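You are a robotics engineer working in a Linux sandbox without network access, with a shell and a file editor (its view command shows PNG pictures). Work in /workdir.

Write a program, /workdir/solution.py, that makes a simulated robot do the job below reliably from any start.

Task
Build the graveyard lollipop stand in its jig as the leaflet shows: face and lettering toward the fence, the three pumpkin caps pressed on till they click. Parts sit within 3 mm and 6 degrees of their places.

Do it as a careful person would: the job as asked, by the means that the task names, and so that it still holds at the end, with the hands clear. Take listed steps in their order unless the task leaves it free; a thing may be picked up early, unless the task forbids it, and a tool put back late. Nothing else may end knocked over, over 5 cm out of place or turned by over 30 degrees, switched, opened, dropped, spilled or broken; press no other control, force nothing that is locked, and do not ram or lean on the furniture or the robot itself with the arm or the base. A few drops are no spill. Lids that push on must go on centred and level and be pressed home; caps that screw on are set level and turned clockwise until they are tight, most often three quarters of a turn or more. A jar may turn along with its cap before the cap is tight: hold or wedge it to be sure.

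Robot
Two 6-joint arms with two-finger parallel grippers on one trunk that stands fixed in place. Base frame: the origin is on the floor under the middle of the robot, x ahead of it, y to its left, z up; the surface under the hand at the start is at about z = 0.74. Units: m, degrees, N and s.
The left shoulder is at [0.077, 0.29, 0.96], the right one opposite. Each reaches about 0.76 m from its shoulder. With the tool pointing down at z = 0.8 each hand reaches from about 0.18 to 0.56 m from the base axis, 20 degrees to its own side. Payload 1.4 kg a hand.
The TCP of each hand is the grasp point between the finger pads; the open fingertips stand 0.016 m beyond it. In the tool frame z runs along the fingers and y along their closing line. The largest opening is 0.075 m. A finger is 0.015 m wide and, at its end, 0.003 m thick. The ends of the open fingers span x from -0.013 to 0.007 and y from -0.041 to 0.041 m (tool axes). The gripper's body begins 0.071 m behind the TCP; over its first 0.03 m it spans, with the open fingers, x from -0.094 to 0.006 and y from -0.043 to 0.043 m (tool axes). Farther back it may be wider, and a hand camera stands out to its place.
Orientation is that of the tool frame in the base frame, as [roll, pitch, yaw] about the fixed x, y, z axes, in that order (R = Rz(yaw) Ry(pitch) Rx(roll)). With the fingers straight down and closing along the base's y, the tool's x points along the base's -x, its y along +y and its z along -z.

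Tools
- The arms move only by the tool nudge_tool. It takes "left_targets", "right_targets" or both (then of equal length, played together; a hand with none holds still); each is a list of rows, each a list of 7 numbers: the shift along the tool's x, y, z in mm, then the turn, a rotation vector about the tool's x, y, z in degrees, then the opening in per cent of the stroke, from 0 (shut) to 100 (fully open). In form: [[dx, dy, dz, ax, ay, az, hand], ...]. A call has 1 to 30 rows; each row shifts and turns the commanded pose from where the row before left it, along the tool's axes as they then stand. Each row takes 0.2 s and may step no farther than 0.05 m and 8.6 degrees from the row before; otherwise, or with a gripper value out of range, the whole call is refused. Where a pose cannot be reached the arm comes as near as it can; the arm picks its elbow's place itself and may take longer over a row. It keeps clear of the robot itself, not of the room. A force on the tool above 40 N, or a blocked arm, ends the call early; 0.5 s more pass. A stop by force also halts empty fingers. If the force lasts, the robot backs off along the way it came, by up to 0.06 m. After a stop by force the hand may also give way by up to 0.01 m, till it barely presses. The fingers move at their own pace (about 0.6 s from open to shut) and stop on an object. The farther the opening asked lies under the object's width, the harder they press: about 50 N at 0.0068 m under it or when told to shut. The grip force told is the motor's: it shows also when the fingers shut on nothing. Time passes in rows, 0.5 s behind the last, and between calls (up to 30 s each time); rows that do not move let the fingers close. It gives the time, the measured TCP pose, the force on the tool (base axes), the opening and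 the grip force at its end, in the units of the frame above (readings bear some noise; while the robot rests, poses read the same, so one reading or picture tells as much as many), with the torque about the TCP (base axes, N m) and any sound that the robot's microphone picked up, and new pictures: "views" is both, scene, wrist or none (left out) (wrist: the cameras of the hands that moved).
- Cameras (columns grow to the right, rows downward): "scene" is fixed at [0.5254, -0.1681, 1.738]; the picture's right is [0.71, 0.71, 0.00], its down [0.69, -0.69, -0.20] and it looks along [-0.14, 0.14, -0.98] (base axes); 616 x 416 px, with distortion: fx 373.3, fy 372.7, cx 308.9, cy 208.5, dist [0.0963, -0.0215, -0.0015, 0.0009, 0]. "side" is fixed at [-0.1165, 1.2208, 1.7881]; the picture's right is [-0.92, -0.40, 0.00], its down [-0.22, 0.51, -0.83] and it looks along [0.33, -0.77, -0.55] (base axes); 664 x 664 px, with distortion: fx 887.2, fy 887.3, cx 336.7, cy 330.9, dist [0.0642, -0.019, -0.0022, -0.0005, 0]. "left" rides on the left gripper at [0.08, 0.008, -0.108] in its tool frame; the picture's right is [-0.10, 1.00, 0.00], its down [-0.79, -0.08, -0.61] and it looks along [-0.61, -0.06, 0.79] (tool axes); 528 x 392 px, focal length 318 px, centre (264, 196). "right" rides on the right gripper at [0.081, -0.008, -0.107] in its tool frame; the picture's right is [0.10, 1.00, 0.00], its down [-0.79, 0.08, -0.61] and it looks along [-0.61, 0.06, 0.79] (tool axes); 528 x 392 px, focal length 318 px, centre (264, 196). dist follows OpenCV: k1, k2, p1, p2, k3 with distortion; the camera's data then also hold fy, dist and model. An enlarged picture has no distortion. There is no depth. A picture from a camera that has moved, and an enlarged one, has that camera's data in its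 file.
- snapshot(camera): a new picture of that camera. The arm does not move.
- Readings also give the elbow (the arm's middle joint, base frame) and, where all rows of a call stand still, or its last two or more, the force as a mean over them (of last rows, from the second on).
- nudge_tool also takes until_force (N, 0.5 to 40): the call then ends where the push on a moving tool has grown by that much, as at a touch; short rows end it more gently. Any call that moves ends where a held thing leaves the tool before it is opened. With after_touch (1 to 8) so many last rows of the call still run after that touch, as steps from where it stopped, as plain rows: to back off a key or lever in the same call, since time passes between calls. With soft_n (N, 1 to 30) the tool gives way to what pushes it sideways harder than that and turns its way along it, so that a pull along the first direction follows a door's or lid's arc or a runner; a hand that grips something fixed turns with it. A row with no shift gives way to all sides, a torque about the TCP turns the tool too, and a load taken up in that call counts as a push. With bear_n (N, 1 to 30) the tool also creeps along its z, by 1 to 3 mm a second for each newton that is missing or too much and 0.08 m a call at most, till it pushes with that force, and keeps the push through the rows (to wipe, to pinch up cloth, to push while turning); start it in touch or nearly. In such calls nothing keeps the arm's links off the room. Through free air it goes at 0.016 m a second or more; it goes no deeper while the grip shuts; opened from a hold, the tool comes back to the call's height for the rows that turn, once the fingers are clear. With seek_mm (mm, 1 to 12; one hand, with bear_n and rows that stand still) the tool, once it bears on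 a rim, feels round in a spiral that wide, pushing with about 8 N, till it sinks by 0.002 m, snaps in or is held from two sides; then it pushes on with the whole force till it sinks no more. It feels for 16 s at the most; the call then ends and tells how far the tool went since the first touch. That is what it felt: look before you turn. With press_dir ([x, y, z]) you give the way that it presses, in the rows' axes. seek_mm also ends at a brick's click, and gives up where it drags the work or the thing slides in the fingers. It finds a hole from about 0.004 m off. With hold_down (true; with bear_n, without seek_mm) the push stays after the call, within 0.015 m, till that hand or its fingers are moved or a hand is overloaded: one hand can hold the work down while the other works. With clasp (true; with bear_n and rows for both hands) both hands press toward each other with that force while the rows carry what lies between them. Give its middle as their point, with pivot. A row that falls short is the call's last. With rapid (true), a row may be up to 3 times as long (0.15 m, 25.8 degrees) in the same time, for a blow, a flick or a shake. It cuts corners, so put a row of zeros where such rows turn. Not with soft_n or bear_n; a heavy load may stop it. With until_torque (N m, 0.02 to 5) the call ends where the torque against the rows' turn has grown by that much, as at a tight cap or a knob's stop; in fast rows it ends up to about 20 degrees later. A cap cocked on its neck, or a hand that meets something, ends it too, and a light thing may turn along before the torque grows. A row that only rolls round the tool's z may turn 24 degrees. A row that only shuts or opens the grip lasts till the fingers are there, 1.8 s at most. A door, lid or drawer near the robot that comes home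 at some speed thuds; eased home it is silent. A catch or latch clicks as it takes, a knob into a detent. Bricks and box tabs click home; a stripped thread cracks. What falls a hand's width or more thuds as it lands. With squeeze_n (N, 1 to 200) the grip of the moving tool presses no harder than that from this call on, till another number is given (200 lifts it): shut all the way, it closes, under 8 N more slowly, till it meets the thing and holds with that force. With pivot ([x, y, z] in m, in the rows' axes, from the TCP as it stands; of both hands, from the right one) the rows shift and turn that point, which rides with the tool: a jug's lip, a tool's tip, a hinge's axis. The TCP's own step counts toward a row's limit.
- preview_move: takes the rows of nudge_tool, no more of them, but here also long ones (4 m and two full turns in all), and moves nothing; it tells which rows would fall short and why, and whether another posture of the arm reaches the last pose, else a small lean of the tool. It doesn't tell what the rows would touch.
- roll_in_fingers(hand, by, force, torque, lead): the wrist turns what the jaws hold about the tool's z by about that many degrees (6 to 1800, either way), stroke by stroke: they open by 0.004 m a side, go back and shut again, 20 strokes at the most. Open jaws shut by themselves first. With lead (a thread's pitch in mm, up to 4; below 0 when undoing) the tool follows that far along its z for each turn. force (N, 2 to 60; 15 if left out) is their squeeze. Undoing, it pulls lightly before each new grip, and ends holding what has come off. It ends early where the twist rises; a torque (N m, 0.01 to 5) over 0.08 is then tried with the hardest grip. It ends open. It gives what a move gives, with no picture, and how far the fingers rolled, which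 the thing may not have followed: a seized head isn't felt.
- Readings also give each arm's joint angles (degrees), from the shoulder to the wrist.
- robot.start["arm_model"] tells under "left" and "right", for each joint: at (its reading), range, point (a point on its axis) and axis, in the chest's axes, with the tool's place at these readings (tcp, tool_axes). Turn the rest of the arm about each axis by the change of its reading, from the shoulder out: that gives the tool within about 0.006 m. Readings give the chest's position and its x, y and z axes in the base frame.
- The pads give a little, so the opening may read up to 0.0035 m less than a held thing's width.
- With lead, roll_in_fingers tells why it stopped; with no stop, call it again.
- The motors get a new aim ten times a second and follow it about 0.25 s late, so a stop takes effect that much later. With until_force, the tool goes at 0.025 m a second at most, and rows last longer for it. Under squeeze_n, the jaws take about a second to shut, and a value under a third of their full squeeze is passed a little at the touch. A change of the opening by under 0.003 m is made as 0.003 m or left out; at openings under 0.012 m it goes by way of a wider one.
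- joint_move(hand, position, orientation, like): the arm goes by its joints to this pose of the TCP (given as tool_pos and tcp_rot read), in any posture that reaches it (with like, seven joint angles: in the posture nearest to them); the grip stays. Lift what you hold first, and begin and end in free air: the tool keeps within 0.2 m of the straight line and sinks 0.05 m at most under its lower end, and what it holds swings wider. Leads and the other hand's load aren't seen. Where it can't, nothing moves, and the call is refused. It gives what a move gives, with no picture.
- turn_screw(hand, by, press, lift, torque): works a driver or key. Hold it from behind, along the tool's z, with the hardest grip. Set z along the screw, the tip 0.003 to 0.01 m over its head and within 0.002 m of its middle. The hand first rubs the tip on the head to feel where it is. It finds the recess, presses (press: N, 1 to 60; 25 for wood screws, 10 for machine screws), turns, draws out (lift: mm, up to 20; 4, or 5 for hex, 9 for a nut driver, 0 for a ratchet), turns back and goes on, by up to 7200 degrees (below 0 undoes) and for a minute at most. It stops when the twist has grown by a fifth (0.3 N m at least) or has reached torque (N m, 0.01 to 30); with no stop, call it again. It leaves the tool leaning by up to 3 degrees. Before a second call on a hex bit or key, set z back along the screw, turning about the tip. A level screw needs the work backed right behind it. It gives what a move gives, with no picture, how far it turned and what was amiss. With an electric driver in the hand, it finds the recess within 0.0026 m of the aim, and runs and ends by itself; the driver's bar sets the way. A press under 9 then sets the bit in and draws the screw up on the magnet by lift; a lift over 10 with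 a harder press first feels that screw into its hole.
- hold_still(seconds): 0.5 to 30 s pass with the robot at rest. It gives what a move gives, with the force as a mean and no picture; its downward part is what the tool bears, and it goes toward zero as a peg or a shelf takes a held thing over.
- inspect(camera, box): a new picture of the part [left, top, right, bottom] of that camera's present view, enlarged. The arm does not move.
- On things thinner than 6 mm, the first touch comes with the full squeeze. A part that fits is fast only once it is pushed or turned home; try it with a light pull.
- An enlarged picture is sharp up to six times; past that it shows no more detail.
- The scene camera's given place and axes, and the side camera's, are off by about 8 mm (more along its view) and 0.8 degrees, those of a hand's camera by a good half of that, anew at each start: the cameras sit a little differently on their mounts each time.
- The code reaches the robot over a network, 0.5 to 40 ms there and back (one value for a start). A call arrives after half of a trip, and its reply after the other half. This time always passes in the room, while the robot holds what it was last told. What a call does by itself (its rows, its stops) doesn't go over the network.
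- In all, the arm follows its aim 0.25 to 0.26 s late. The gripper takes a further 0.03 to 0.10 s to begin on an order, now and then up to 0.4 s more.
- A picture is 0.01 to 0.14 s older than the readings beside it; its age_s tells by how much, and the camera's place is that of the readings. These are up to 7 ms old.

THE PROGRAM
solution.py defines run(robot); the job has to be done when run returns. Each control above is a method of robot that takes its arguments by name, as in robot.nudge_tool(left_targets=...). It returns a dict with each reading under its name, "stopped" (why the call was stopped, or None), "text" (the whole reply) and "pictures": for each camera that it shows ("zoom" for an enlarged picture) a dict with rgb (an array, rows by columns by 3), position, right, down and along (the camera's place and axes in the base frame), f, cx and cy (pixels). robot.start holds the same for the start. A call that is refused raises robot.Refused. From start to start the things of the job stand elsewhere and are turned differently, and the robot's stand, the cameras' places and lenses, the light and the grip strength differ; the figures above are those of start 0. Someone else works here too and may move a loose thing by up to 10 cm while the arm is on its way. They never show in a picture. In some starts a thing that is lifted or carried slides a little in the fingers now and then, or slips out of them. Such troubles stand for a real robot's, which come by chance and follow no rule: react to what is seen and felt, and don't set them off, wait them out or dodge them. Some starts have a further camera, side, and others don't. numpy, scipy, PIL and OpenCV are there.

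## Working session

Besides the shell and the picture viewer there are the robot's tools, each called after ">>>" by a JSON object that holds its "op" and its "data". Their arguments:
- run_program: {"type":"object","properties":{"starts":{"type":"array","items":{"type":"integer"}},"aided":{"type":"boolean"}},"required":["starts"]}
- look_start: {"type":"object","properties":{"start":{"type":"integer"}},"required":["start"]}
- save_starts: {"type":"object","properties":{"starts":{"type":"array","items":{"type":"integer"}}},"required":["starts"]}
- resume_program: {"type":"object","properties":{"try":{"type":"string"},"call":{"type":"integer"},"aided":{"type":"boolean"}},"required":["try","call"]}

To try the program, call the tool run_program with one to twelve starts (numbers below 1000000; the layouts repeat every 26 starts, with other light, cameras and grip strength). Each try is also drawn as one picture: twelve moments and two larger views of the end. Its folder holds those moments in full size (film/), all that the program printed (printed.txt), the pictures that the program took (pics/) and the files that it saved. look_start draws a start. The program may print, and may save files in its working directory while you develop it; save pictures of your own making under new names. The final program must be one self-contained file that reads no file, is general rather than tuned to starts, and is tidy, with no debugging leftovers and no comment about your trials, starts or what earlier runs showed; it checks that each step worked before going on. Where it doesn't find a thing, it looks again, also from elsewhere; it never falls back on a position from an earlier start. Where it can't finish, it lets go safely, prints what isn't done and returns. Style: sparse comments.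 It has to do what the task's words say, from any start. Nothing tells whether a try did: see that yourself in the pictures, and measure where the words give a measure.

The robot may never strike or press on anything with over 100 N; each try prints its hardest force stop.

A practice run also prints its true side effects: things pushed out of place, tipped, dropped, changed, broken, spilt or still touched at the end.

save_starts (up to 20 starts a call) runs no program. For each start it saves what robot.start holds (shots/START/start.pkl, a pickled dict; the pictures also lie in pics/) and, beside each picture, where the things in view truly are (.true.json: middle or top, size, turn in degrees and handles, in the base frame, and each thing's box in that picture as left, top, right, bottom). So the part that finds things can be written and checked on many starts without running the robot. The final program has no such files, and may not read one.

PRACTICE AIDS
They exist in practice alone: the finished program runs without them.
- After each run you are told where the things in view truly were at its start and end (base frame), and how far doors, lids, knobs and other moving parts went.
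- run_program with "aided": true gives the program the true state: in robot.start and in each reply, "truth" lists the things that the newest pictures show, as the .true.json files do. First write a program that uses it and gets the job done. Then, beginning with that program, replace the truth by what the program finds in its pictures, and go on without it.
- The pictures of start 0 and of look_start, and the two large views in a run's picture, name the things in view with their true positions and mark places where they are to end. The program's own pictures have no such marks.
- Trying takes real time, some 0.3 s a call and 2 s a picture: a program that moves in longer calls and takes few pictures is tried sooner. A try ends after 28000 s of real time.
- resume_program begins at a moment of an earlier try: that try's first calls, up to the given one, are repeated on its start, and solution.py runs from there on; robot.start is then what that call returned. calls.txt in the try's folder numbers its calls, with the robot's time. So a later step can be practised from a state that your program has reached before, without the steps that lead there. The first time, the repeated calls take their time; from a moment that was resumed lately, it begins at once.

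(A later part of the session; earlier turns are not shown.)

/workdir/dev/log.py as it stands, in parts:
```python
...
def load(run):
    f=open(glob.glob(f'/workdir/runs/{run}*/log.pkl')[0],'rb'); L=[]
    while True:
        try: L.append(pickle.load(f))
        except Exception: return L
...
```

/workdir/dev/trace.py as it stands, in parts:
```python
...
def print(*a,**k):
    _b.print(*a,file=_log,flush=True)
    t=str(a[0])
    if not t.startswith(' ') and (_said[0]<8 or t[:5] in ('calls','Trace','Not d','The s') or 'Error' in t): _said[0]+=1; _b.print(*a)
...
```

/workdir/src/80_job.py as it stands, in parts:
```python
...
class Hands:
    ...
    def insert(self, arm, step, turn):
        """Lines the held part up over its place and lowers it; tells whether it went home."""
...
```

```bash
cd /workdir && cat src/90_run.py; cat dev/trace.py dev/harness.py dev/log.py
```

```text
# --------------------------------------------------------------------- job

class Job(Hands):
    """Works through the leaflet, checking each step and taking it up again where it fails."""

    def __init__(self, rig, survey, steps):
        super().__init__(rig, survey)
        self.steps = steps
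        self.spurned = []

    def holder(self):
        return next((arm for arm in self.rig.arms if arm.held), None)

    def unused(self):
        return [part for part in self.survey.parts if not any(step.done and step.part is part for step in self.steps)]

    def refresh(self):
        """Clears the view and checks where the loose parts are."""
        for arm in self.rig.arms:
            self.rig.park(arm)
        self.survey.update(self.survey.view(), self.unused())

    def seek(self, part):
        """Goes over the bench with the hand cameras for a part that the scene camera does not show."""
        spots = self.survey.spots((-0.29, 0.2), (-0.33, 0.35), 0.15)
        for spot in sorted(spots, key=lambda spot: spot[0] if part.pose is None else norm(spot - part.pose[:3, 3])):
            arm = self.nearer_arm(spot)
            with contextlib.suppress(Trouble):
                self.watch(arm, spot + box_points((-0.06, -0.06, 0), (0.06, 0.06, 0.02)), (0.26, 0.34), elevation=65)
                self.survey.find(part, self.rig.look(arm))
            if not part.lost:
                return
        self.survey.phantoms.clear()
        raise Trouble(f'the {part.kind} is nowhere to be seen')

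    def recover(self):
        """Frees the hands after a mishap; a part that is still held stays in its hand."""
        rig = self.rig
        rig.wait()
        for arm in rig.arms:
            with contextlib.suppress(Trouble):
                if arm.held:
                    self.check_hold(arm)
            with contextlib.suppress(Trouble):
                if arm.held and arm.held.kind == 'cap' and rig.clicked:
                    self.let_go(arm, arm.span + RELEASE_PLAY)
                elif not arm.held and not arm.opening:
                    self.let_go(arm, arm.width + RELEASE_PLAY)
                elif arm.stopped:
                    rig.line(arm, shift(z=0.025) @ arm.pose if arm.held else arm.pose @ shift(z=-0.03))
            arm.stopped = False

    def attempt(self, task, step, tries):
        """Repeats a task until it reports success; tells whether it did."""
        self.spurned = []
        for _ in range(tries):
            try:
                if task(step):
                    return True
            except Trouble as trouble:
                print(f'{step.kind}: {trouble}')
                self.recover()
        return False

    # Bringing parts within easy reach

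    def rough_grip(self, part):
        cost, grip = easiest_grip(self.rig, part, self.rig.loose(part))
        grip = (cost > 2.4 or self.spurned) and stretched_grip(self.rig, part) or np.isfinite(cost) and grip
        if not grip:
            raise Trouble(f'no way to take the {part.kind}')
        return grip

    def shut_in(self, part):
        """Whether the parts that come before this one would leave no good way to take it."""
        base = self.rig.base.pose
        if part.lost or apply(inv(base) @ part.pose, part.shape.middle)[0] < 0:
            return False
        last = max(k for k, step in enumerate(self.steps) if step.kind == part.kind)
        built = [Thing(step.kind, base @ step.at) for step in self.steps[:last] if not step.done]
        return easiest_grip(self.rig, part, self.rig.loose(part) + built)[0] > 2.8

    def bring_forward(self, step):
        """Moves a part of the step's kind, if one would be shut in, to the front of the bench."""
        arm = self.holder()
        if not arm:
            self.refresh()
            parts = [part for part in self.unused() if part.kind == step.kind]
            for part in parts:
                if part.lost and part.handled:
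                    self.seek(part)
            part = next(filter(self.shut_in, parts), None)
            if not part:
                return True
            views = self.examine(part)
            grip = self.rough_grip(part)
            self.spurned.append(grip)
            self.pick(part, grip, views)
            self.spurned, arm = [], grip.arm
        planner = Planner(self.rig, arm.held, step)
        self.present(arm, planner)
        self.set_down(arm, planner)
        return False

    # Building

    def offset(self, step):
        """How far the part's middle is from its place, and by how many degrees it is turned."""
        part, place, turns = step.part, self.rig.base.pose @ step.at, PINCHES[step.kind][1]
        turned = (angle(part.pose[:3, 2], UP) if turns is ROUND
                  else norm(twist(inv(place @ rz(turns)) @ part.pose)[:, 3:], axis=1).min() / DEG)
        return norm(apply(part.pose, part.shape.middle) - apply(place, part.shape.middle)), turned

    def sits(self, step):
        distance, turned = self.offset(step)
        self.trace('result', distance, step.part.pose, self.rig.base.pose @ step.at, self.rig.arms[0])
        return (distance < (4.6 if step.kind in STICK_HOLES else 2.6) * MM and turned < 5.8
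                and (step.kind != 'cap' or step.clicked))

    def check(self, step):
        part = step.part
        self.expect(part, self.seated(part), self.stereo(step, surround(part, 0.006)))
        return self.sits(step)

    def choose(self, step):
        """Gives the step the handiest part of its kind."""
        parts = [part for part in self.unused() if part.kind == step.kind]
        found = [part for part in parts if not part.lost]
        if len(found) > 1:
            found.sort(key=lambda part: Planner(self.rig, part, step).pick()[0])
        step.part = (found or parts)[0]

    def may_relay(self, step):
        return step.kind not in RACK_PLACES and step.relays < 2

    def fetch(self, step, views):
        """Takes the step's part from the bench."""
        part = step.part
        planner = Planner(self.rig, part, step)
        cost, grip = planner.pick(spurned=self.spurned)
        rough = not grip or cost > 6.5 and self.may_relay(step)
        grip = self.rough_grip(part) if rough else grip
        self.spurned.append(grip)
        self.pick(part, grip, views)
        self.spurned = []
        if rough:
            self.present(grip.arm, planner)

    def reseat(self, step, views):
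        """Grips a part that is nearly in its place and presses it down; if that did not help before, draws it out."""
        rig, part = self.rig, step.part
        draw = step.reseats % 2 == 1 and not step.clicked
        step.reseats += 1
        lift = step.rise + 2 * HOVER if draw else 0.0
        grip = Planner(rig, part, step).pick(lift, self.spurned, passing=False)[1]
        if not grip:
            raise Trouble(f'no way to get at the {part.kind}')
        self.spurned.append(grip)
        self.pick(part, grip, views, lift)
        if not draw:
            goals = step.goal(rig.base.pose) @ rz(PINCHES[step.kind][1])
            goal = goals[norm(twist(inv(goals) @ part.pose), axis=1).argmin()]
            self.attend(grip.arm, step, goal)
            self.lower(grip.arm, step, goal, 1.5 * MM)
            self.release(grip.arm, step)

    def release(self, arm, step):
        if step.kind in STICK_HOLES:
            self.plumb(arm, step)
        self.let_go(arm, arm.span + RELEASE_PLAY)
        self.rig.clicked = False

    def place(self, arm, step):
        """Puts the held part in, passing it between the hands as far as needed; or sets it down for a new grip."""
        for _ in range(8):
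            planner = Planner(self.rig, step.part, step)
            cost, turn = planner.direct(arm)
            way = planner.onward(arm.hold(), cost)
            if (way[0] if way else cost) > (5.2 if self.may_relay(step) else 50):
                break
            if way:
                arm = self.hand_over(*way[1:])
            elif self.insert(arm, step, turn):
                self.release(arm, step)
                return True
        step.relays += 1
        self.set_down(arm, planner)
        return False

    def build(self, step):
        """One go at a step; tells whether its part now sits in place."""
        if not self.holder():
            self.refresh()
            if not step.part:
                self.choose(step)
            if step.part.lost:
                self.seek(step.part)
            views = self.examine(step.part, self.offset(step)[0] < 0.008)
            if self.sits(step):
                return True
            distance, turned = self.offset(step)
            if distance < step.rise + HOVER and turned < 15:
                self.reseat(step, views)
                if not self.holder():
                    return self.check(step)
            else:
                self.fetch(step, views)
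        return self.place(self.holder(), step) and self.check(step)

    def review(self):
        """Looks the finished parts over again; returns the steps whose parts no longer sit in place."""
        rig, steps = self.rig, [step for step in self.steps if step.done]
        X = np.vstack([skin_of(step.part)[::3] for step in steps])
        views, rays = {}, []
        for arm in rig.arms:
            self.watch(arm, X, (0.27, 0.34), rays, [step.part for step in steps], 50)
            rays.append((arm.pose @ arm.lens)[:3, 3] - X.mean(0))
        for arm in rig.arms:
            views[arm] = self.base_views(arm, X)[0]
        amiss = []
        for step in steps:
            part = step.part
            close = [rig.enlarge(arm.hand, view, surround(part, 0.008)) or view for arm, view in views.items()]
            if not (self.fit(part, self.seated(part), close) and self.sits(step)):
                amiss.append(step)
        return amiss

    def confirm(self, step):
        self.examine(step.part, True)
        return self.sits(step)

    def work(self):
        for step in {step.kind: step for step in self.steps if step.kind in STRETCHES}.values():
            if any(self.shut_in(part) for part in self.unused() if part.kind == step.kind):
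                self.attempt(self.bring_forward, step, 10)
                self.empty_hands()
        for step in [step for step in self.steps if not step.done]:
            self.begin(step)
            step.done = self.attempt(self.build, step, 14)
            if not step.done:
                return
        for step in self.review():
            step.done = self.attempt(self.confirm, step, 1)
            if not step.done and not any(step in later.on for later in self.steps):
                step.done = self.attempt(self.build, step, 5)
                self.empty_hands()

    def begin(self, step):
        pass

    def empty_hands(self):
        """Puts down whatever is still held."""
        for _ in range(3):
            arm = self.holder()
            if arm:
                try:
                    self.set_down(arm, Planner(self.rig, arm.held, next(s for s in self.steps if s.kind == arm.held.kind)))
                except Trouble:
                    self.recover()


def prepare(robot, steps):
    """Finds the base, calibrates the arms against it and surveys the bench."""
    rig = Rig(robot)
    unseen = [zone(np.eye(4), (170, 1000), (-700, 700), (700, 890))]
    rig.things += unseen
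    for posture in (PARKED, RAISED, PARKED):
        for arm in rig.arms:
            rig.move(arm, posture)
        picture = straightened(robot.snapshot(camera='scene')['pictures']['scene'])
        found = find_base(picture)
        if found:
            break
    else:
        raise Trouble('the base is not to be seen')
    base, balance = found
    rig.things.remove(unseen[0])
    rig.first_base, rig.base = base, Thing('base', base)
    unseen = [zone(base, (130, 500), (-400, 700), (0, 400)), zone(base, (-500, 500), (-500, -400), (0, 900)),
              zone(base, (-330, 500), (-500, 700), (-30, 45)), zone(base, (-250, 150), (-500, -140), (-30, 130))]
    rig.things += [rig.base, *unseen]
    for arm in rig.arms:
        calibrate(rig, arm)
        rig.park(arm)
    rig.things = [thing for thing in rig.things if thing not in unseen] + surroundings(rig.base.pose)
    camera = rig.base.pose @ inv(base) @ camera_pose(picture)
    job = Job(rig, Survey(rig, [Thing(step.kind) for step in steps], camera, balance), steps)
    job.refresh()
    return job


def run(robot):
    steps = leaflet_steps()
    try:
        job = prepare(robot, steps)
        try:
            job.work()
        finally:
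            job.empty_hands()
            for arm in job.rig.arms:
                job.rig.park(arm)
    except Trouble as trouble:
        print(trouble)
    left = [step.kind for step in steps if not step.done]
    print('Not done: ' + ', '.join(left) if left else 'The stand is built.')
import builtins as _b, pickle as _pk, time as _tm
_log=open('trace.txt','w'); _said=[0]
def print(*a,**k):
    _b.print(*a,file=_log,flush=True)
    t=str(a[0])
    if not t.startswith(' ') and (_said[0]<8 or t[:5] in ('calls','Trace','Not d','The s') or 'Error' in t): _said[0]+=1; _b.print(*a)
def mmdeg(M): return twist(M)*np.repeat([1000,57.3],3)
_Fit=Fit; _nfit=[0]; _quiet=[0]
def overlay(view,shape,pose,blockers):
    im=np.ascontiguousarray((255*(view.raw[:,:,::-1]/255)**0.7).astype(np.uint8))
    o=Outline(shape,pose,view,blockers,200)
    for uv,k in zip(o.uv,o.kind): cv2.circle(im,(int((uv[0]-.5)*16),int((uv[1]-.5)*16)),10,[(255,255,0),(255,0,255),(0,255,255)][k],-1,cv2.LINE_AA,4)
    return cv2.resize(im,(528,392))
class Fit(_Fit):
    def __init__(s,shape,guess,views,blockers=(),start=None):
        _Fit.__init__(s,shape,guess,views,blockers,start)
        if _quiet[0]: return
        _nfit[0]+=1
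        kind=[k for k,v in SHAPES.items() if v is shape]+['?']
        if kind[0]!='base' or s.support<0.7:
            print(f'      fit {_nfit[0]} {kind[0]} sup {s.support:.2f} n {s.points} z {s.z.round(1)} sd {s.guess.spread(s.pose[:3,3])*1000:.2f}')
            if s.support>0.45 and kind[0]!='base':
              with open('edges.pkl','ab') as f:
                for v in views:
                    pose=v.eye.pose@inv(s.eyes[v.eye])@s.pose; o=Outline(shape,pose,v,blockers,300)
                    if len(o) and v.f>600:
                        off,st=o.match(12); L=inv(pose)@v.eye.pose; ray=np.c_[(o.uv+off[:,None]*o.normal-v.centre)/v.f,np.ones(len(o))]@L[:3,:3].T
                        inn=sample(v.logs,(o.uv+(off-5*np.where(o.kind==MARK,-1,1))[:,None]*o.normal)[None])[0]
                        _pk.dump((kind[0],_nfit[0],o.X,o.kind,o.material,L[:3,3],unit(ray),st,inn,s.guess.spread(s.pose[:3,3])),f)
            I=[overlay(v,shape,v.eye.pose@inv(s.eyes[v.eye])@s.pose,blockers) for v in views[-6:]]
            I+=[I[0]*0]*(len(I)%2)
            cv2.imwrite(f'fit_{_nfit[0]:03d}_{kind[0]}.jpg',np.hstack([np.vstack(I[k:k+2]) for k in range(0,len(I),2)]),[cv2.IMWRITE_JPEG_QUALITY,80])
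def _trace(self,tag,a,pose,goal,arm):
    print(f'    {tag}',np.round(np.array(a)*(1 if tag=='push' else 1000),1),mmdeg(inv(goal)@pose).round(1) if tag!='push' else (arm.pose[:3,3]*1000).round(1),'F',arm.force,'w',round(arm.width*1000,1),'CLICK' if self.rig.clicked else '')
Hands.trace=_trace
Survey.trace=lambda s,p,f: print('    find',p.kind,f and (round(f.merit,2),(apply(inv(s.rig.base.pose)@f.pose,anchor(p.kind))*1000).round(),round(angle(f.pose[:3,2],UP))))
def _wrap(cls,name,show):
    f=getattr(cls,name)
    def g(self,*a,**k):
        print(f'  [{self.rig.robot.n}] {name}',show(self,*a,**k)); return f(self,*a,**k)
    setattr(cls,name,g)
def _desc(pose,g): return f"tilt {angle((pose@g)[:3,2],-UP):.0f} at {(apply(g,[0,0,0.007])*1000).round()}"
_wrap(Hands,'pick',lambda s,part,g,*a:f'{g.arm.hand} {part.kind} w{g.width*1000:.0f} play {g.play*1000:.0f} '+_desc(part.pose,g.pose))
_wrap(Hands,'hand_over',lambda s,g,p:f'to {g.arm.hand} w{g.width*1000:.0f} '+_desc(np.eye(4),g.pose)+f' gap {hands_gap(s.rig.other(g.arm).hold(),g)*1000:.1f}')
_wrap(Hands,'insert',lambda s,arm,st,t:f'{arm.hand} '+_desc(st.goal(s.rig.base.pose),inv(arm.grip)))
_wrap(Hands,'let_go',lambda s,arm,o:f'{arm.hand} w {arm.width*1000:.1f} F {arm.force}')
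_wrap(Hands,'examine',lambda s,p,*a:f'{p.kind} {(apply(inv(s.rig.base.pose)@p.pose,anchor(p.kind))*1000).round()} tilt {angle(p.pose[:3,2],UP):.0f}')
for _n in ('set_down','present'): _wrap(Hands,_n,lambda s,arm,p:arm.hand)
for _n in ('seek','reseat','review','recover'): _wrap(Job,_n,lambda s,*a:'')
_upd=Survey.update
def _update(s,view,wanted):
    _quiet[0]=1; _upd(s,view,wanted); _quiet[0]=0
    im=np.ascontiguousarray(view.raw[:,:,::-1])
    for t in s.rig.loose():
        if t.kind in SHAPES:
            for uv in Outline(t.shape,t.pose,view,s.rig.blockers(t),60).uv: cv2.circle(im,(int(uv[0]),int(uv[1])),1,(255,255,0),-1)
    cv2.imwrite(f'survey_{s.rig.robot.n:04d}.jpg',im,[cv2.IMWRITE_JPEG_QUALITY,80])
    print(f'  [{s.rig.robot.n}] survey lost:',[t.kind for t in s.rig.things if t.lost])
Survey.update=_update
def _begin(s,step):
    k=s.steps.index(step); print(' STEP',k,step.kind); checkpoint(s,k)
Job.begin=_begin
_work=Job.work
def _w(s): checkpoint(s,'w'); _work(s)
Job.work=_w
import pickle as _pk, time as _tm, traceback as _tb
class Logged:
    def __init__(s,robot):
        s._r=robot; s.start=robot.start; s.Refused=robot.Refused; s.n=0; s.f=open('log.pkl','wb'); s.t0=_tm.time(); s.wait=0; s.put('start',{},robot.start)
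    def put(s,name,kw,r):
        r=dict(r)
        if r.get('pictures'): r['pictures']={k:dict(p,rgb=cv2.imencode('.jpg',p['rgb'],[cv2.IMWRITE_JPEG_QUALITY,97])[1]) for k,p in r['pictures'].items()}
        _pk.dump((name,kw,r),s.f); s.f.flush()
    def __getattr__(s,name):
        def call(**kw):
            t=_tm.time(); r=getattr(s._r,name)(**kw); s.wait+=_tm.time()-t; s.n+=1; s.put(name,kw,r); s.last=r; return r
        return call
class _P(_pk.Pickler):
    def persistent_id(s,o):
        if isinstance(o,Logged): return ('robot',)
        if isinstance(o,Shape):
            for k,v in SHAPES.items():
                if v is o: return ('shape',k)
        if isinstance(o,type) and globals().get(o.__name__) is o: return ('class',o.__name__)
class _U(_pk.Unpickler):
    def persistent_load(s,p): return s.robot if p[0]=='robot' else SHAPES[p[1]] if p[0]=='shape' else globals()[p[1]]
def checkpoint(job,tag):
    with open(f'state_{tag}.pkl','wb') as f: _P(f).dump((job.rig.robot.n,job))
    print(f'  checkpoint {tag} call {job.rig.robot.n}')
def restore(robot,run,tag):
    import glob
    u=_U(open(glob.glob(f'/workdir/runs/{run}*/state_{tag}.pkl')[0],'rb')); u.robot=robot; n,job=u.load()
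    if robot is not None:
        robot.n=n; was=[a.reading for a in job.rig.arms]; job.rig.note(robot.start); print('restored',[round(norm((a.reading-w)[:3,3])*1000,2) for a,w in zip(job.rig.arms,was)])
    return job
_run=run
def run(robot):
    np.set_printoptions(precision=3,suppress=True,linewidth=200)
    L=Logged(robot)
    try: _run(L)
    except Exception: print(_tb.format_exc()[-1200:])
    print('calls',L.n,'real',round(_tm.time()-L.t0),'in calls',round(L.wait))
import pickle,sys,glob,numpy as np
np.set_printoptions(precision=3,suppress=True,linewidth=200)
def load(run):
    f=open(glob.glob(f'/workdir/runs/{run}*/log.pkl')[0],'rb'); L=[]
    while True:
        try: L.append(pickle.load(f))
        except Exception: return L
if __name__=='__main__':
    L=load(sys.argv[1]); a,b=int(sys.argv[2]),int(sys.argv[3])
    for i,(n,kw,r) in list(enumerate(L))[a:b]:
        h=[x for x in ('left','right') if x+'_targets' in kw]
        if n!='nudge_tool': print(i,n,{k:v for k,v in kw.items()}); continue
        h=h[0]; print(i,h,len(kw[h+'_targets']),'pos',np.array(r[h+'_tool_pos']),'q',np.array(r[h+'_joint angles']).round(),'F',r[h+'_ft_force'],'w',r[h+'_grip_width'],r['stopped'] or '',r.get('heard') or '')
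        if len(sys.argv)>4: print('   ',r['text'][:int(sys.argv[4])])
```

```bash
cd /workdir && python3 dev/log.py 025 296 308 400 | cut -c1-520; echo; python3 dev/log.py 025 402 426 | cut -c1-250
```

```text
296 inspect {'camera': 'scene', 'box': [192, 59, 398, 197]}
297 inspect {'camera': 'scene', 'box': [392, 59, 597, 197]}
298 inspect {'camera': 'scene', 'box': [126, 191, 331, 330]}
299 inspect {'camera': 'scene', 'box': [325, 191, 530, 330]}
300 inspect {'camera': 'scene', 'box': [196, 277, 402, 416]}
301 left 28 pos [0.226 0.253 0.837] q [ -3.   9.   0. 135.  58.  86.  88.] F [-0.6, -0.3, 0.0] w 0.075  
    clock: 623.0
left_tool_pos: [0.2261, 0.2528, 0.8369]
left_tcp_rot: [157.9, -4.1, -87.7]
left_ft_force: [-0.6, -0.3, 0.0]
left_ft_torque: [0.01, 0.01, -0.03]
left_grip_width: 0.075
left_grasp_force: 0.2
left_joint angles: [-2.6, 9.4, 0.0, 135.0, 57.7, 86.3, 88.2]
left_elbow: [0.1229, 0.3028, 1.22]
right_tool_pos: [0.1683, -0.3066, 0.9975]
right_tcp_rot: [-177.2, 24.2, -176.2]
right_ft_force: [0.8, 
302 hold_still {'seconds': 0.5}
303 snapshot {'camera': 'left'}
304 inspect {'camera': 'left', 'box': [78, 0, 380, 224]}
305 left 30 pos [0.182 0.288 0.895] q [-10.  -5.   0. 135.  66.  78.  -2.] F [0.2, -0.3, -0.1] w 0.075  
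    clock: 628.5
left_tool_pos: [0.1823, 0.2879, 0.8952]
left_tcp_rot: [-167.1, -15.2, -172.5]
left_ft_force: [0.2, -0.3, -0.1]
left_ft_torque: [0.03, 0.02, 0.01]
left_grip_width: 0.075
left_grasp_force: 0.0
left_joint angles: [-10.0, -4.7, 0.0, 134.7, 65.6, 77.8, -2.5]
left_elbow: [0.0589, 0.2999, 1.2229]
left hand out of reach, approached as far as the arm can: row 18 (row 18: the arm would meet the
306 left 11 pos [0.183 0.288 0.896] q [-10.  -4.   0. 135.  66.  78.  -3.] F [-0.1, -0.2, 0.8] w 0.075  
    clock: 629.4
left_tool_pos: [0.1828, 0.2878, 0.8956]
left_tcp_rot: [-166.8, -15.3, -172.2]
left_ft_force: [-0.1, -0.2, 0.8]
left_ft_torque: [-0.01, 0.01, -0.01]
left_grip_width: 0.075
left_grasp_force: 0.1
left_joint angles: [-10.3, -4.5, 0.0, 134.6, 65.8, 77.5, -2.6]
left_elbow: [0.0589, 0.2999, 1.2229]
left hand out of reach, approached as far as the arm can: row 2 (row 2: the arm would meet the
307 hold_still {'seconds': 0.5}

402 inspect {'camera': 'scene', 'box': [192, 59, 398, 197]}
403 inspect {'camera': 'scene', 'box': [392, 59, 597, 197]}
404 inspect {'camera': 'scene', 'box': [126, 191, 331, 330]}
405 inspect {'camera': 'scene', 'box': [325, 191, 531, 330]}
406 inspect {'camera': 'scene', 'box': [197, 277, 402, 416]}
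407 right 3 pos [ 0.168 -0.305  0.996] q [  0. -50.   0. 130.  76.  91.  -3.] F [0.0, 0.0, -0.2] w 0.075  
408 right 21 pos [ 0.218 -0.293  0.951] q [  4. -35.   0. 135.  61.  90.  -5.] F [2.4, -0.1, 4.0] w 0.075  
409 hold_still {'seconds': 0.5}
410 right 16 pos [ 0.168 -0.307  0.995] q [ -1. -50.   0. 130.  76.  91.  -4.] F [-0.3, -0.4, 0.8] w 0.075  
411 snapshot {'camera': 'scene'}
412 inspect {'camera': 'scene', 'box': [193, 59, 398, 197]}
413 inspect {'camera': 'scene', 'box': [392, 59, 597, 197]}
414 inspect {'camera': 'scene', 'box': [126, 191, 331, 330]}
415 inspect {'camera': 'scene', 'box': [325, 191, 531, 330]}
416 inspect {'camera': 'scene', 'box': [197, 277, 402, 416]}
417 right 24 pos [ 0.241 -0.248  0.819] q [  9. -12.   0. 154.  30.  97.  77.] F [1.0, -0.2, 0.4] w 0.075  
418 hold_still {'seconds': 0.5}
419 snapshot {'camera': 'right'}
420 inspect {'camera': 'right', 'box': [91, 0, 404, 232]}
421 right 30 pos [ 0.216 -0.263  0.822] q [  3.  -7.   0. 150.  33.  86.  21.] F [-1.0, -0.2, 0.8] w 0.075  
422 right 3 pos [ 0.216 -0.264  0.822] q [  3.  -7.   0. 150.  33.  85.  21.] F [-0.5, 0.2, 0.0] w 0.075  
423 hold_still {'seconds': 0.5}
424 right 20 pos [ 0.216 -0.264  0.822] q [  3.  -7.   0. 150.  33.  85.  21.] F [-1.1, 0.2, -0.4] w 0.075  
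425 hold_still {'seconds': 0.5}
```

```bash
cd /workdir && cat > /tmp/a.py <<'E'
import sys,glob,re; sys.path.insert(0,'dev')
from log import load
import numpy as np
L=load('025')
for i,(n,kw,r) in enumerate(L):
    t=r.get('text','')
    if 'out of reach' in t:
        h='left' if 'left_targets' in kw else 'right'
        print(i,np.array(r[h+'_joint angles']).round(),t[t.index('hand out of reach')-6:][:420].replace('\n',' | '))
        if i>424: break
print(L[0][2]['arm_model'])
E
python3 /tmp/a.py; cat src/40_room.py
```

```text
144 [ 10. -45.   0. 151.  60.  71. -46.] right hand out of reach, approached as far as the arm can: row 8 (row 8: the arm would meet the robot's body; short by 0.016 m and 3.0 degrees) | right joints allow a turn about the tool's z of: [0.0, 0.0] | chest position: [-0.0, -0.0001, 0.9599] | chest axes: [[1.0, 0.0, 0.0], [0.0, 1.0, 0.0], [0.0, 0.0, 1.0]]
305 [-10.  -5.   0. 135.  66.  78.  -2.]  | left hand out of reach, approached as far as the arm can: row 18 (row 18: the arm would meet the robot's body; short by 0.003 m and 4.0 degrees) | right_tool_pos: [0.1683, -0.3066, 0.9976] | right_tcp_rot: [-177.2, 24.2, -176.2] | right_ft_force: [0.2, -0.5, -0.4] | right_ft_torque: [0.01, 0.0, 0.01] | right_grip_width: 0.0682 | right_grasp_force: 0.0 | right_joint angles: [-0.2, -49.5, 0.0, 129.1, 76.1, 91.1, -3.6] | right_elbow: 
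306 [-10.  -4.   0. 135.  66.  78.  -3.]  | left hand out of reach, approached as far as the arm can: row 2 (row 2: the arm would meet the robot's body; short by 0.003 m and 2.0 degrees) | right_tool_pos: [0.1683, -0.3066, 0.9976] | right_tcp_rot: [-177.2, 24.2, -176.2] | right_ft_force: [0.2, 0.4, -1.5] | right_ft_torque: [0.0, -0.01, 0.02] | right_grip_width: 0.0682 | right_grasp_force: 0.1 | right_joint angles: [-0.2, -49.5, 0.0, 129.1, 76.1, 91.1, -3.6] | right_elbow: [-
408 [  4. -35.   0. 135.  61.  90.  -5.] right hand out of reach, approached as far as the arm can: row 4 (row 4: the arm would meet the robot's body; short by 0.023 m and 3.0 degrees) | right joints allow a turn about the tool's z of: [0.0, -100.0] | chest position: [-0.0, -0.0001, 0.9599] | chest axes: [[1.0, 0.0, 0.0], [0.0, 1.0, 0.0], [0.0, 0.0, 1.0]]
421 [  3.  -7.   0. 150.  33.  86.  21.] right hand out of reach, approached as far as the arm can: row 9 (row 9: the arm would meet the robot's body; short by 0.003 m and 6.0 degrees) | right joints allow a turn about the tool's z of: [30.0, 0.0] | chest position: [-0.0, -0.0001, 0.9599] | chest axes: [[1.0, 0.0, 0.0], [0.0, 1.0, 0.0], [0.0, 0.0, 1.0]]
424 [  3.  -7.   0. 150.  33.  85.  21.] right hand out of reach, approached as far as the arm can: row 1 (row 1: the arm would meet the robot's body; short by 0.024 m and 4.0 degrees) | right joints allow a turn about the tool's z of: [30.0, 0.0] | chest position: [-0.0, -0.0001, 0.9599] | chest axes: [[1.0, 0.0, 0.0], [0.0, 1.0, 0.0], [0.0, 0.0, 1.0]]
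426 [  3.  -7.   0. 150.  33.  85.  21.] right hand out of reach, approached as far as the arm can: row 1 (row 1: the arm would meet the robot's body; short by 0.025 m and 4.0 degrees) | right joints allow a turn about the tool's z of: [30.0, 0.0] | chest position: [-0.0, -0.0001, 0.9599] | chest axes: [[1.0, 0.0, 0.0], [0.0, 1.0, 0.0], [0.0, 0.0, 1.0]]
{'left': {'at': [30.53, 14.85, 0.0, 91.29, 73.65, 90.11, 30.54], 'range': [[-148.0, 173.0], [-88.0, 118.0], [0.0, 0.0], [2.0, 175.0], [-88.0, 88.0], [2.0, 178.0], [-118.0, 118.0]], 'point': [[0.06, 0.3, -0.0409], [0.0772, 0.2898, 0.0], [0.0772, 0.2898, 0.0], [0.1355, 0.2554, 0.2552], [0.3526, 0.1274, 0.2447], [0.3869, 0.1073, 0.1708], [0.353, 0.1273, 0.1354]], 'axis': [[0.0, 0.0, -1.0], [0.5079, 0.8614, 0.0], [0.0, 0.0, 0.0], [0.5079, 0.8614, 0.0], [0.5079, 0.8614, 0.0], [0.8614, -0.5079, 0.0037], [-0.0041, 0.0002, 1.0]], 'slides': [False, False, False, False, False, False, False], 'tcp': [0.3095, 0.1273, 0.0042], 'tool_axes': [[-1.0, -0.0003, -0.0041], [-0.0003, 1.0, -0.0002], [0.0041, -0.0002, -1.0]]}, 'right': {'at': [28.98, 12.01, 0.0, 94.95, 73.06, 90.13, 28.81], 'range': [[-148.0, 173.0], [-88.0, 118.0], [0.0, 0.0], [2.0, 175.0], [-88.0, 88.0], [2.0, 178.0], [-118.0, 118.0]], 'point': [[0.06, -0.3, -0.0409], [0.0775, -0.2903, 0.0], [0.0775, -0.2903, 0.0], [0.1255, -0.2637, 0.2582], [0.3459, -0.1417, 0.2441], [0.3804, -0.1226, 0.1701], [0.3459, -0.1418, 0.1348]], 'axis': [[0.0, 0.0, 1.0], [-0.4845, 0.8748, 0.0], [0.0, 0.0, 0.0], [-0.4845, 0.8748, 0.0], [-0.4845, 0.8748, 0.0], [-0.8748, -0.4845, 0.0004], [0.0008, -0.0022, -1.0]], 'slides': [False, False, False, False, False, False, False], 'tcp': [0.302, -0.1422, 0.0038], 'tool_axes': [[-1.0, -0.0029, -0.0008], [-0.0029, 1.0, -0.0022], [0.0008, -0.0022, -1.0]]}}
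# --------------------------------------------------------------- clearance

FAR = 0.025
WIDE = 0.075


class Thing:
    """Something in the room; it counts as lost while its place is not known."""

    def __init__(self, kind, pose=None, shape=None):
        self.kind, self.pose, self.shape = kind, pose, shape or SHAPES[kind]
        self.lost = pose is None
        self.racked = self.handled = False

    def put(self, pose):
        self.pose, self.lost = pose, False


def fixture(pose, x, y, z, kind='fixture'):
    return Thing(kind, pose, Shape([('wood', block(x, y, z))]))


def zone(pose, x, y, z):
    """Space to keep out of; unlike a fixture it hides nothing."""
    return fixture(pose, x, y, z, 'zone')


def hand_spheres():
    """Rows of x, y, z, radius, and the side to which the sphere moves as the hand opens."""
    rows = []
    for z in (14.5, 11.5, 7.5, 2.5, -4, -11, -19, -29, -41, -56):
        r = np.interp(-z, (-16, 0, 13, 40, 56), (1.5, 3.25, 4.75, 9.5, 13.5))
        back = np.interp(-z, (-16, 32, 53), (-6, -50, -94))
        rows += [(x, side * r, z, r, side * 500) for x in np.linspace(back + r, 6 - r, 5) for side in (-1, 1)]
    rows += [(x, y, -78, 14, 0) for x in np.linspace(-85, -3, 5) for y in np.linspace(-34, 34, 4)]
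    rows += [(-44, 0, z, 33, 0) for z in (-112, -140, -168, -196)]
    rows += [(x, 0, -122, 12, 0) for x in (-5, 10, 25, 40, 55, 70)]
    rows += [(87, y, -119, 17, 0) for y in (-9, 9)]
    return np.array(rows) * MM


HAND = hand_spheres()
LIMBS = [np.array(rows) * MM for rows in (
    [(0, 0, z, 45) for z in (100, 180, 264)],
    [(-60, 0, z, 40) for z in (20, 75, 130, 185)],
    [(0, 0, 0, 45), (0, 0, 74, 38), (-40, 0, 74, 38), (-68, 0, 74, 38)])]
RADII = np.concatenate([HAND[:, 3]] + [limb[:, 3] for limb in LIMBS])


def hand_at(tool, opening):
    return apply(tool, HAND[:, :3] + np.asarray(opening)[..., None, None] * HAND[:, 4:] * (0, 1, 0))


def arm_at(arm, q, opening):
    *frames, tool = links(arm.hand, q, arm.stand)
    return np.concatenate([hand_at(tool, opening)] + [apply(M, limb[:, :3]) for M, limb in zip(frames, LIMBS)], -2)


def gap_to_things(X, radii, things):
    """Least gap between each set of spheres and the things, up to FAR."""
    gap = np.full(len(X), FAR)
    if not len(X):
        return gap
    flat = X.reshape(-1, 3).astype(np.float32)
    tree = cKDTree(flat, balanced_tree=False, compact_nodes=False, leafsize=64)
    for thing in things:
        shape = thing.shape
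        near = np.array(tree.query_ball_point(apply(thing.pose, shape.middle), shape.radius + radii.max() + FAR), int)
        local = apply(inv(thing.pose), flat[near].reshape(-1, 3))
        row, r = near // X.shape[1], radii[near % X.shape[1]]
        close = outside(local, shape.low, shape.high) - r < np.maximum(gap[row], 0)
        np.minimum.at(gap, row[close], shape.distance(local[close]) - r[close])
    return gap


def gap_to_spheres(X, radii, Y, other_radii):
    """Least gap between each set of spheres and the spheres Y."""
    gap = np.empty(len(X))
    for i in range(0, len(X), 40):
        A = X[i:i + 40]
        squares = (A * A).sum(-1)[..., None] + (Y * Y).sum(-1) - 2 * A @ Y.T
        gap[i:i + 40] = ((np.sqrt(np.maximum(squares, 0)) - other_radii).min(-1) - radii).min(-1)
    return gap


def gap_to_room(X, radii, things):
    return np.minimum(gap_to_things(X, radii, things), (X[..., 2] - radii).min(-1) - TABLE_Z + 2 * MM)


def shaded(origin, X, Y, radii):
    """Which of the points X lie behind one of the spheres Y, seen from origin."""
    rays, to = unit(X - origin), Y - origin
    along = rays @ to.T
    return (((to * to).sum(1) - along ** 2 < radii ** 2) & (along > 0)
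            & (along < norm(X - origin, axis=1)[:, None])).any(1)
```

```bash
cd /workdir && python3 -c "
import cv2
im=cv2.imread('start0/pics/000_side.png'); print(im.shape)
cv2.imwrite('/tmp/s.png',cv2.resize(im[60:560,264:664],None,fx=2,fy=2,interpolation=cv2.INTER_CUBIC))"; grep -l preview dev/*.py runs/*/solution.py | head
```

```text
(664, 664, 3)
runs/005_start3/solution.py
```

View /tmp/s.png

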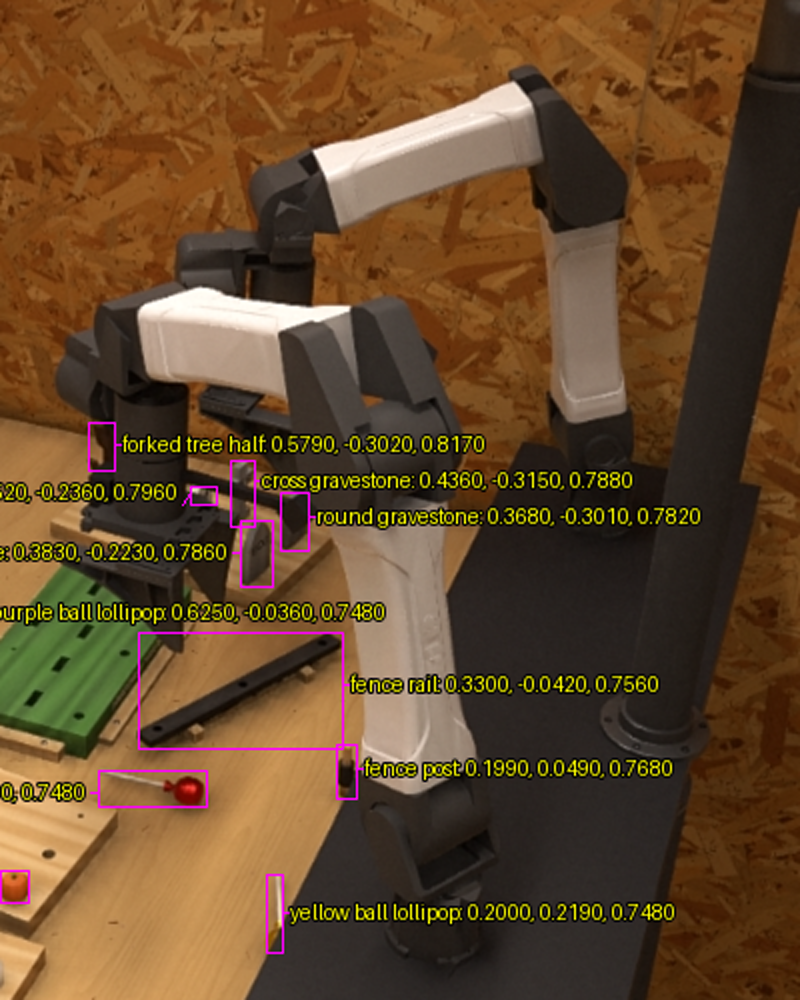

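```bash
cd /workdir && grep -n -B3 -A8 preview runs/005_start3/solution.py | head -60; grep -i -A6 preview runs/005_start3/printed.txt | cut -c1-400 | head -20; ls runs/005_start3; cat build.sh
```

```text
21-        for sg in (1,-1):
22-            for i in range(4):
23-                row=list(Z); row[ax]=sg*1; go([row])
24:    r=robot.preview_move(right_targets=[[-300,0,100,0,0,0,100]]); print(r)
25-    pickle.dump(log,open('log.pkl','wb'))
calls.txt
film
film.png
log.pkl
pics
printed.txt
solution.py
#!/bin/bash
# build.sh [dev files...]: concatenates the sources (and dev files) into solution.py
cd /workdir; cat src/[0-9]*.py "$@" > solution.py; python3 -m py_compile solution.py && wc -l solution.py
```

```bash
cd /workdir && cut -c1-900 runs/005_start3/printed.txt | tail -5; cat runs/005_start3/calls.txt | tail -2 | cut -c1-400; cat src/55_calibrate.py src/60_bench.py
```

```text
1 [0, 0, 0, 0, 0, -1, 100] 49.8 [0.2857, -0.1716, 0.9915] [-179.9, -0.4, 176.5] [24.9, 5.8, 0.0, 95.9, 78.6, 89.9, 28.4] [-0.8, 0.0, 0.7] None
1 [0, 0, 0, 0, 0, -1, 100] 50.5 [0.2859, -0.1723, 0.9912] [180.0, -0.3, 177.8] [24.9, 5.8, 0.0, 95.9, 78.5, 89.9, 27.1] [-0.3, -0.4, 1.4] None
1 [0, 0, 0, 0, 0, -1, 100] 51.2 [0.2857, -0.1729, 0.9912] [-180.0, -0.3, 178.6] [25.0, 5.8, 0.0, 96.0, 78.5, 89.9, 26.4] [-1.0, -0.5, -0.1] None
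1 [0, 0, 0, 0, 0, -1, 100] 52.0 [0.2852, -0.1726, 0.9912] [-180.0, -0.3, 179.7] [25.2, 5.8, 0.0, 95.9, 78.5, 89.9, 25.6] [-0.5, 0.0, -0.7] None
{'stopped': None, 'text': 'right hand would fall short: row 1 (row 1: joint 4 at its end (1 is at the shoulder); short by 0.11 m and 0.0 degrees; no clear posture reaches the last pose from here; it does with the tool turned by [21.0, -21.0, 0.0] degrees about the base axes)', 'right hand would fall short': 'row 1 (row 1: joint 4 at its end (1 is at the shoulder); short by 0.11 m and 0.0 degrees; no clear posture reaches the last pose from here; it does with the tool turned by [21.0, -21.0, 0.0] degrees about the base axes)', 'pictures': {}}
68 52.0 s nudge_tool
69 52.0 s preview_move
# ------------------------------------------------------------- calibration

def straightened(picture):
    K = np.array([[picture['f'], 0, picture['cx'] - 0.5], [0, picture.get('fy', picture['f']), picture['cy'] - 0.5], [0, 0, 1]])
    square = K.copy()
    square[1, 1] = picture['f']
    return dict(picture, rgb=cv2.undistort(picture['rgb'], K, np.array(picture.get('dist', np.zeros(5))), None, square))


def greenish(rgb):
    logs = np.log(cv2.GaussianBlur(rgb, (0, 0), 1.0) + 8.0)
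    return (logs[..., 1] - logs[..., 0] > 0.03) & (logs[..., 1] - logs[..., 2] > 0.2)


def find_base(picture):
    """The base's pose in a scene picture and that camera's colour balance, or None."""
    pose = camera_pose(picture)
    count, labels, stats, _ = cv2.connectedComponentsWithStats(greenish(picture['rgb']).astype(np.uint8))
    best = None
    for k in 1 + np.argsort(-stats[1:, cv2.CC_STAT_AREA])[:6]:
        balance = BASE_RGB / np.median(picture['rgb'][labels == k], 0)
        view = View(picture, Eye(Guess(pose), balance))
        X = view.ground(np.argwhere(labels == k)[:, ::-1] + 0.5, BASE_Z)
        middle, sides, turn = cv2.minAreaRect(X[:, :2].astype(np.float32))
        if not (0.09 < min(sides) < 0.2 and 0.15 < max(sides) < 0.32):
            continue
        turn = (turn + 90 * (sides[0] > sides[1]) + 90) % 180 - 90
        fit = Fit(SHAPES['base'], Guess(shift(*middle, BASE_Z) @ rz(turn), (15, 15, 10), (0.5, 0.5, 4)), [view])
        if fit.support > (best[0] if best else 0.55):
            best = fit.support, shift(*fit.pose[:2, 3], BASE_Z) @ rz(heading(fit.pose)), balance
    return best and best[1:]


def next_vantage(rig, arm, first):
    """The view of the base that tells most about the unknowns."""
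    q = rig.vantages(arm, rig.base.pose[:3, 3], (0.3, 0.38) if first else (0.2, 0.34), 3000, (-20, 50), 0.1)
    local = apply(inv(arm.forward(q) @ arm.lens), apply(rig.base.pose, SKINS['base']))
    framed = (np.abs(local[..., :2] / local[..., 2:]) < (0.75, 0.55)).all(-1).mean(1)
    q = q[framed > (0.9 if first else 0.75)][:300]
    q = q[rig.clearance(arm, q) > 0.015][:40]
    noise = np.array([1 * MM] * 3 + [0.2 * DEG] * 3)[:, None]
    gains = []
    for each in q:
        A = rig.sensitivity(arm, arm.as_read(each))[0] @ rig.root / noise
        gains.append(np.linalg.slogdet(np.eye(6) + A @ A.T)[1] - 1.0 * norm((each - arm.q) * LEVER))
    if not gains:
        raise Trouble('no view of the base')
    return q[np.argmax(gains)]


def calibrate(rig, arm, wanted=12):
    seen = 0
    for _ in range(2 * wanted):
        rig.move(arm, next_vantage(rig, arm, seen < 2))
        view = rig.look(arm)
        green = greenish(view.raw)
        if seen < 3 and green.mean() > 0.05:
            arm.balance = BASE_RGB / np.median(view.raw[green], 0)
        root = view.eye.guess.root
        view.eye.guess.root = np.linalg.cholesky(root @ root.T + np.diag([4 * MM] * 3 + [1 * DEG] * 3) ** 2)
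        view = View(view.picture, Eye(view.eye.guess, arm.balance, rig.hands()))
        if sight(view.eye, rig.base.shape, rig.base.pose, [view], least=0.7):
            rig.learn(arm, view.eye)
            seen += 1
            if seen == wanted:
                return
    raise Trouble(f'the {arm.hand} camera does not make out the base')


# ------------------------------------------------------------------- bench

STICK_DEPTH = 20
RACK_PLACES = {kind: shift(*np.array(place) * MM) for kind, place in {
    'round': (-103.5, -40, 0), 'pointed': (-103.5, 40, 0), 'cross': (-34.5, -40, 0), 'ghost': (-34.5, 40, 0),
    'pegged': (34.5, 0, 0), 'forked': (102.5, 0, -13.5)}.items()}


class Step:
    """A part's place on the base, how far above it the way in begins, and the steps whose parts it goes onto."""

    def __init__(self, kind, place, z, rise, on=(), turn=0):
        self.kind, self.rise, self.on = kind, rise * MM, on
        self.at = shift(place[0] * MM, place[1] * MM, z * MM) @ rz(turn)
        self.part = None
        self.done = self.clicked = False
        self.relays = self.reseats = 0

    def goal(self, base):
        if len(self.on) == 1:
            return self.on[0].part.pose @ inv(self.on[0].at) @ self.at
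        if self.on:
            tops = apply(inv(base), [apply(step.part.pose, (0, 0, step.part.shape.high[2])) for step in self.on])
            along = tops[-1] - tops[0]
            return base @ shift(*tops.mean(0)[:2], self.at[2, 3]) @ rz(-np.arctan2(along[0], along[1]) / DEG)
        return base @ self.at


def leaflet_steps():
    pegged = Step('pegged', SLOTS['pegged'], 0, 15)
    posts = [Step('post', place, 0, 14) for place in POST_HOLES]
    return ([pegged, Step('forked', SLOTS['pegged'], 0, 128, [pegged], 90)]
            + [Step(kind, place, -STICK_DEPTH, STICK_DEPTH) for kind, place in STICK_HOLES.items()]
            + [Step(kind, SLOTS[kind], 0, 15) for kind in ('ghost', 'round', 'pointed', 'cross')]
            + posts + [Step('rail', POST_HOLES[1], 22, 20, posts)]
            + [Step('cap', place, 31, 11, [post]) for place, post in zip(POST_HOLES, posts)])


def surroundings(base):
    """The jig, the wall and the neighbouring bench space."""
    return [zone(base, (-84, 84), (-104, 104), (-30, -10)), zone(base, (-50, 50), (-144, 144), (-30, -10)),
            zone(base, (-500, 500), (-520, -420), (-30, 900)),
            zone(base, (-160, 400), (372, 800), (-30, 50)), zone(base, (150, 500), (395, 800), (-30, 320))]
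```

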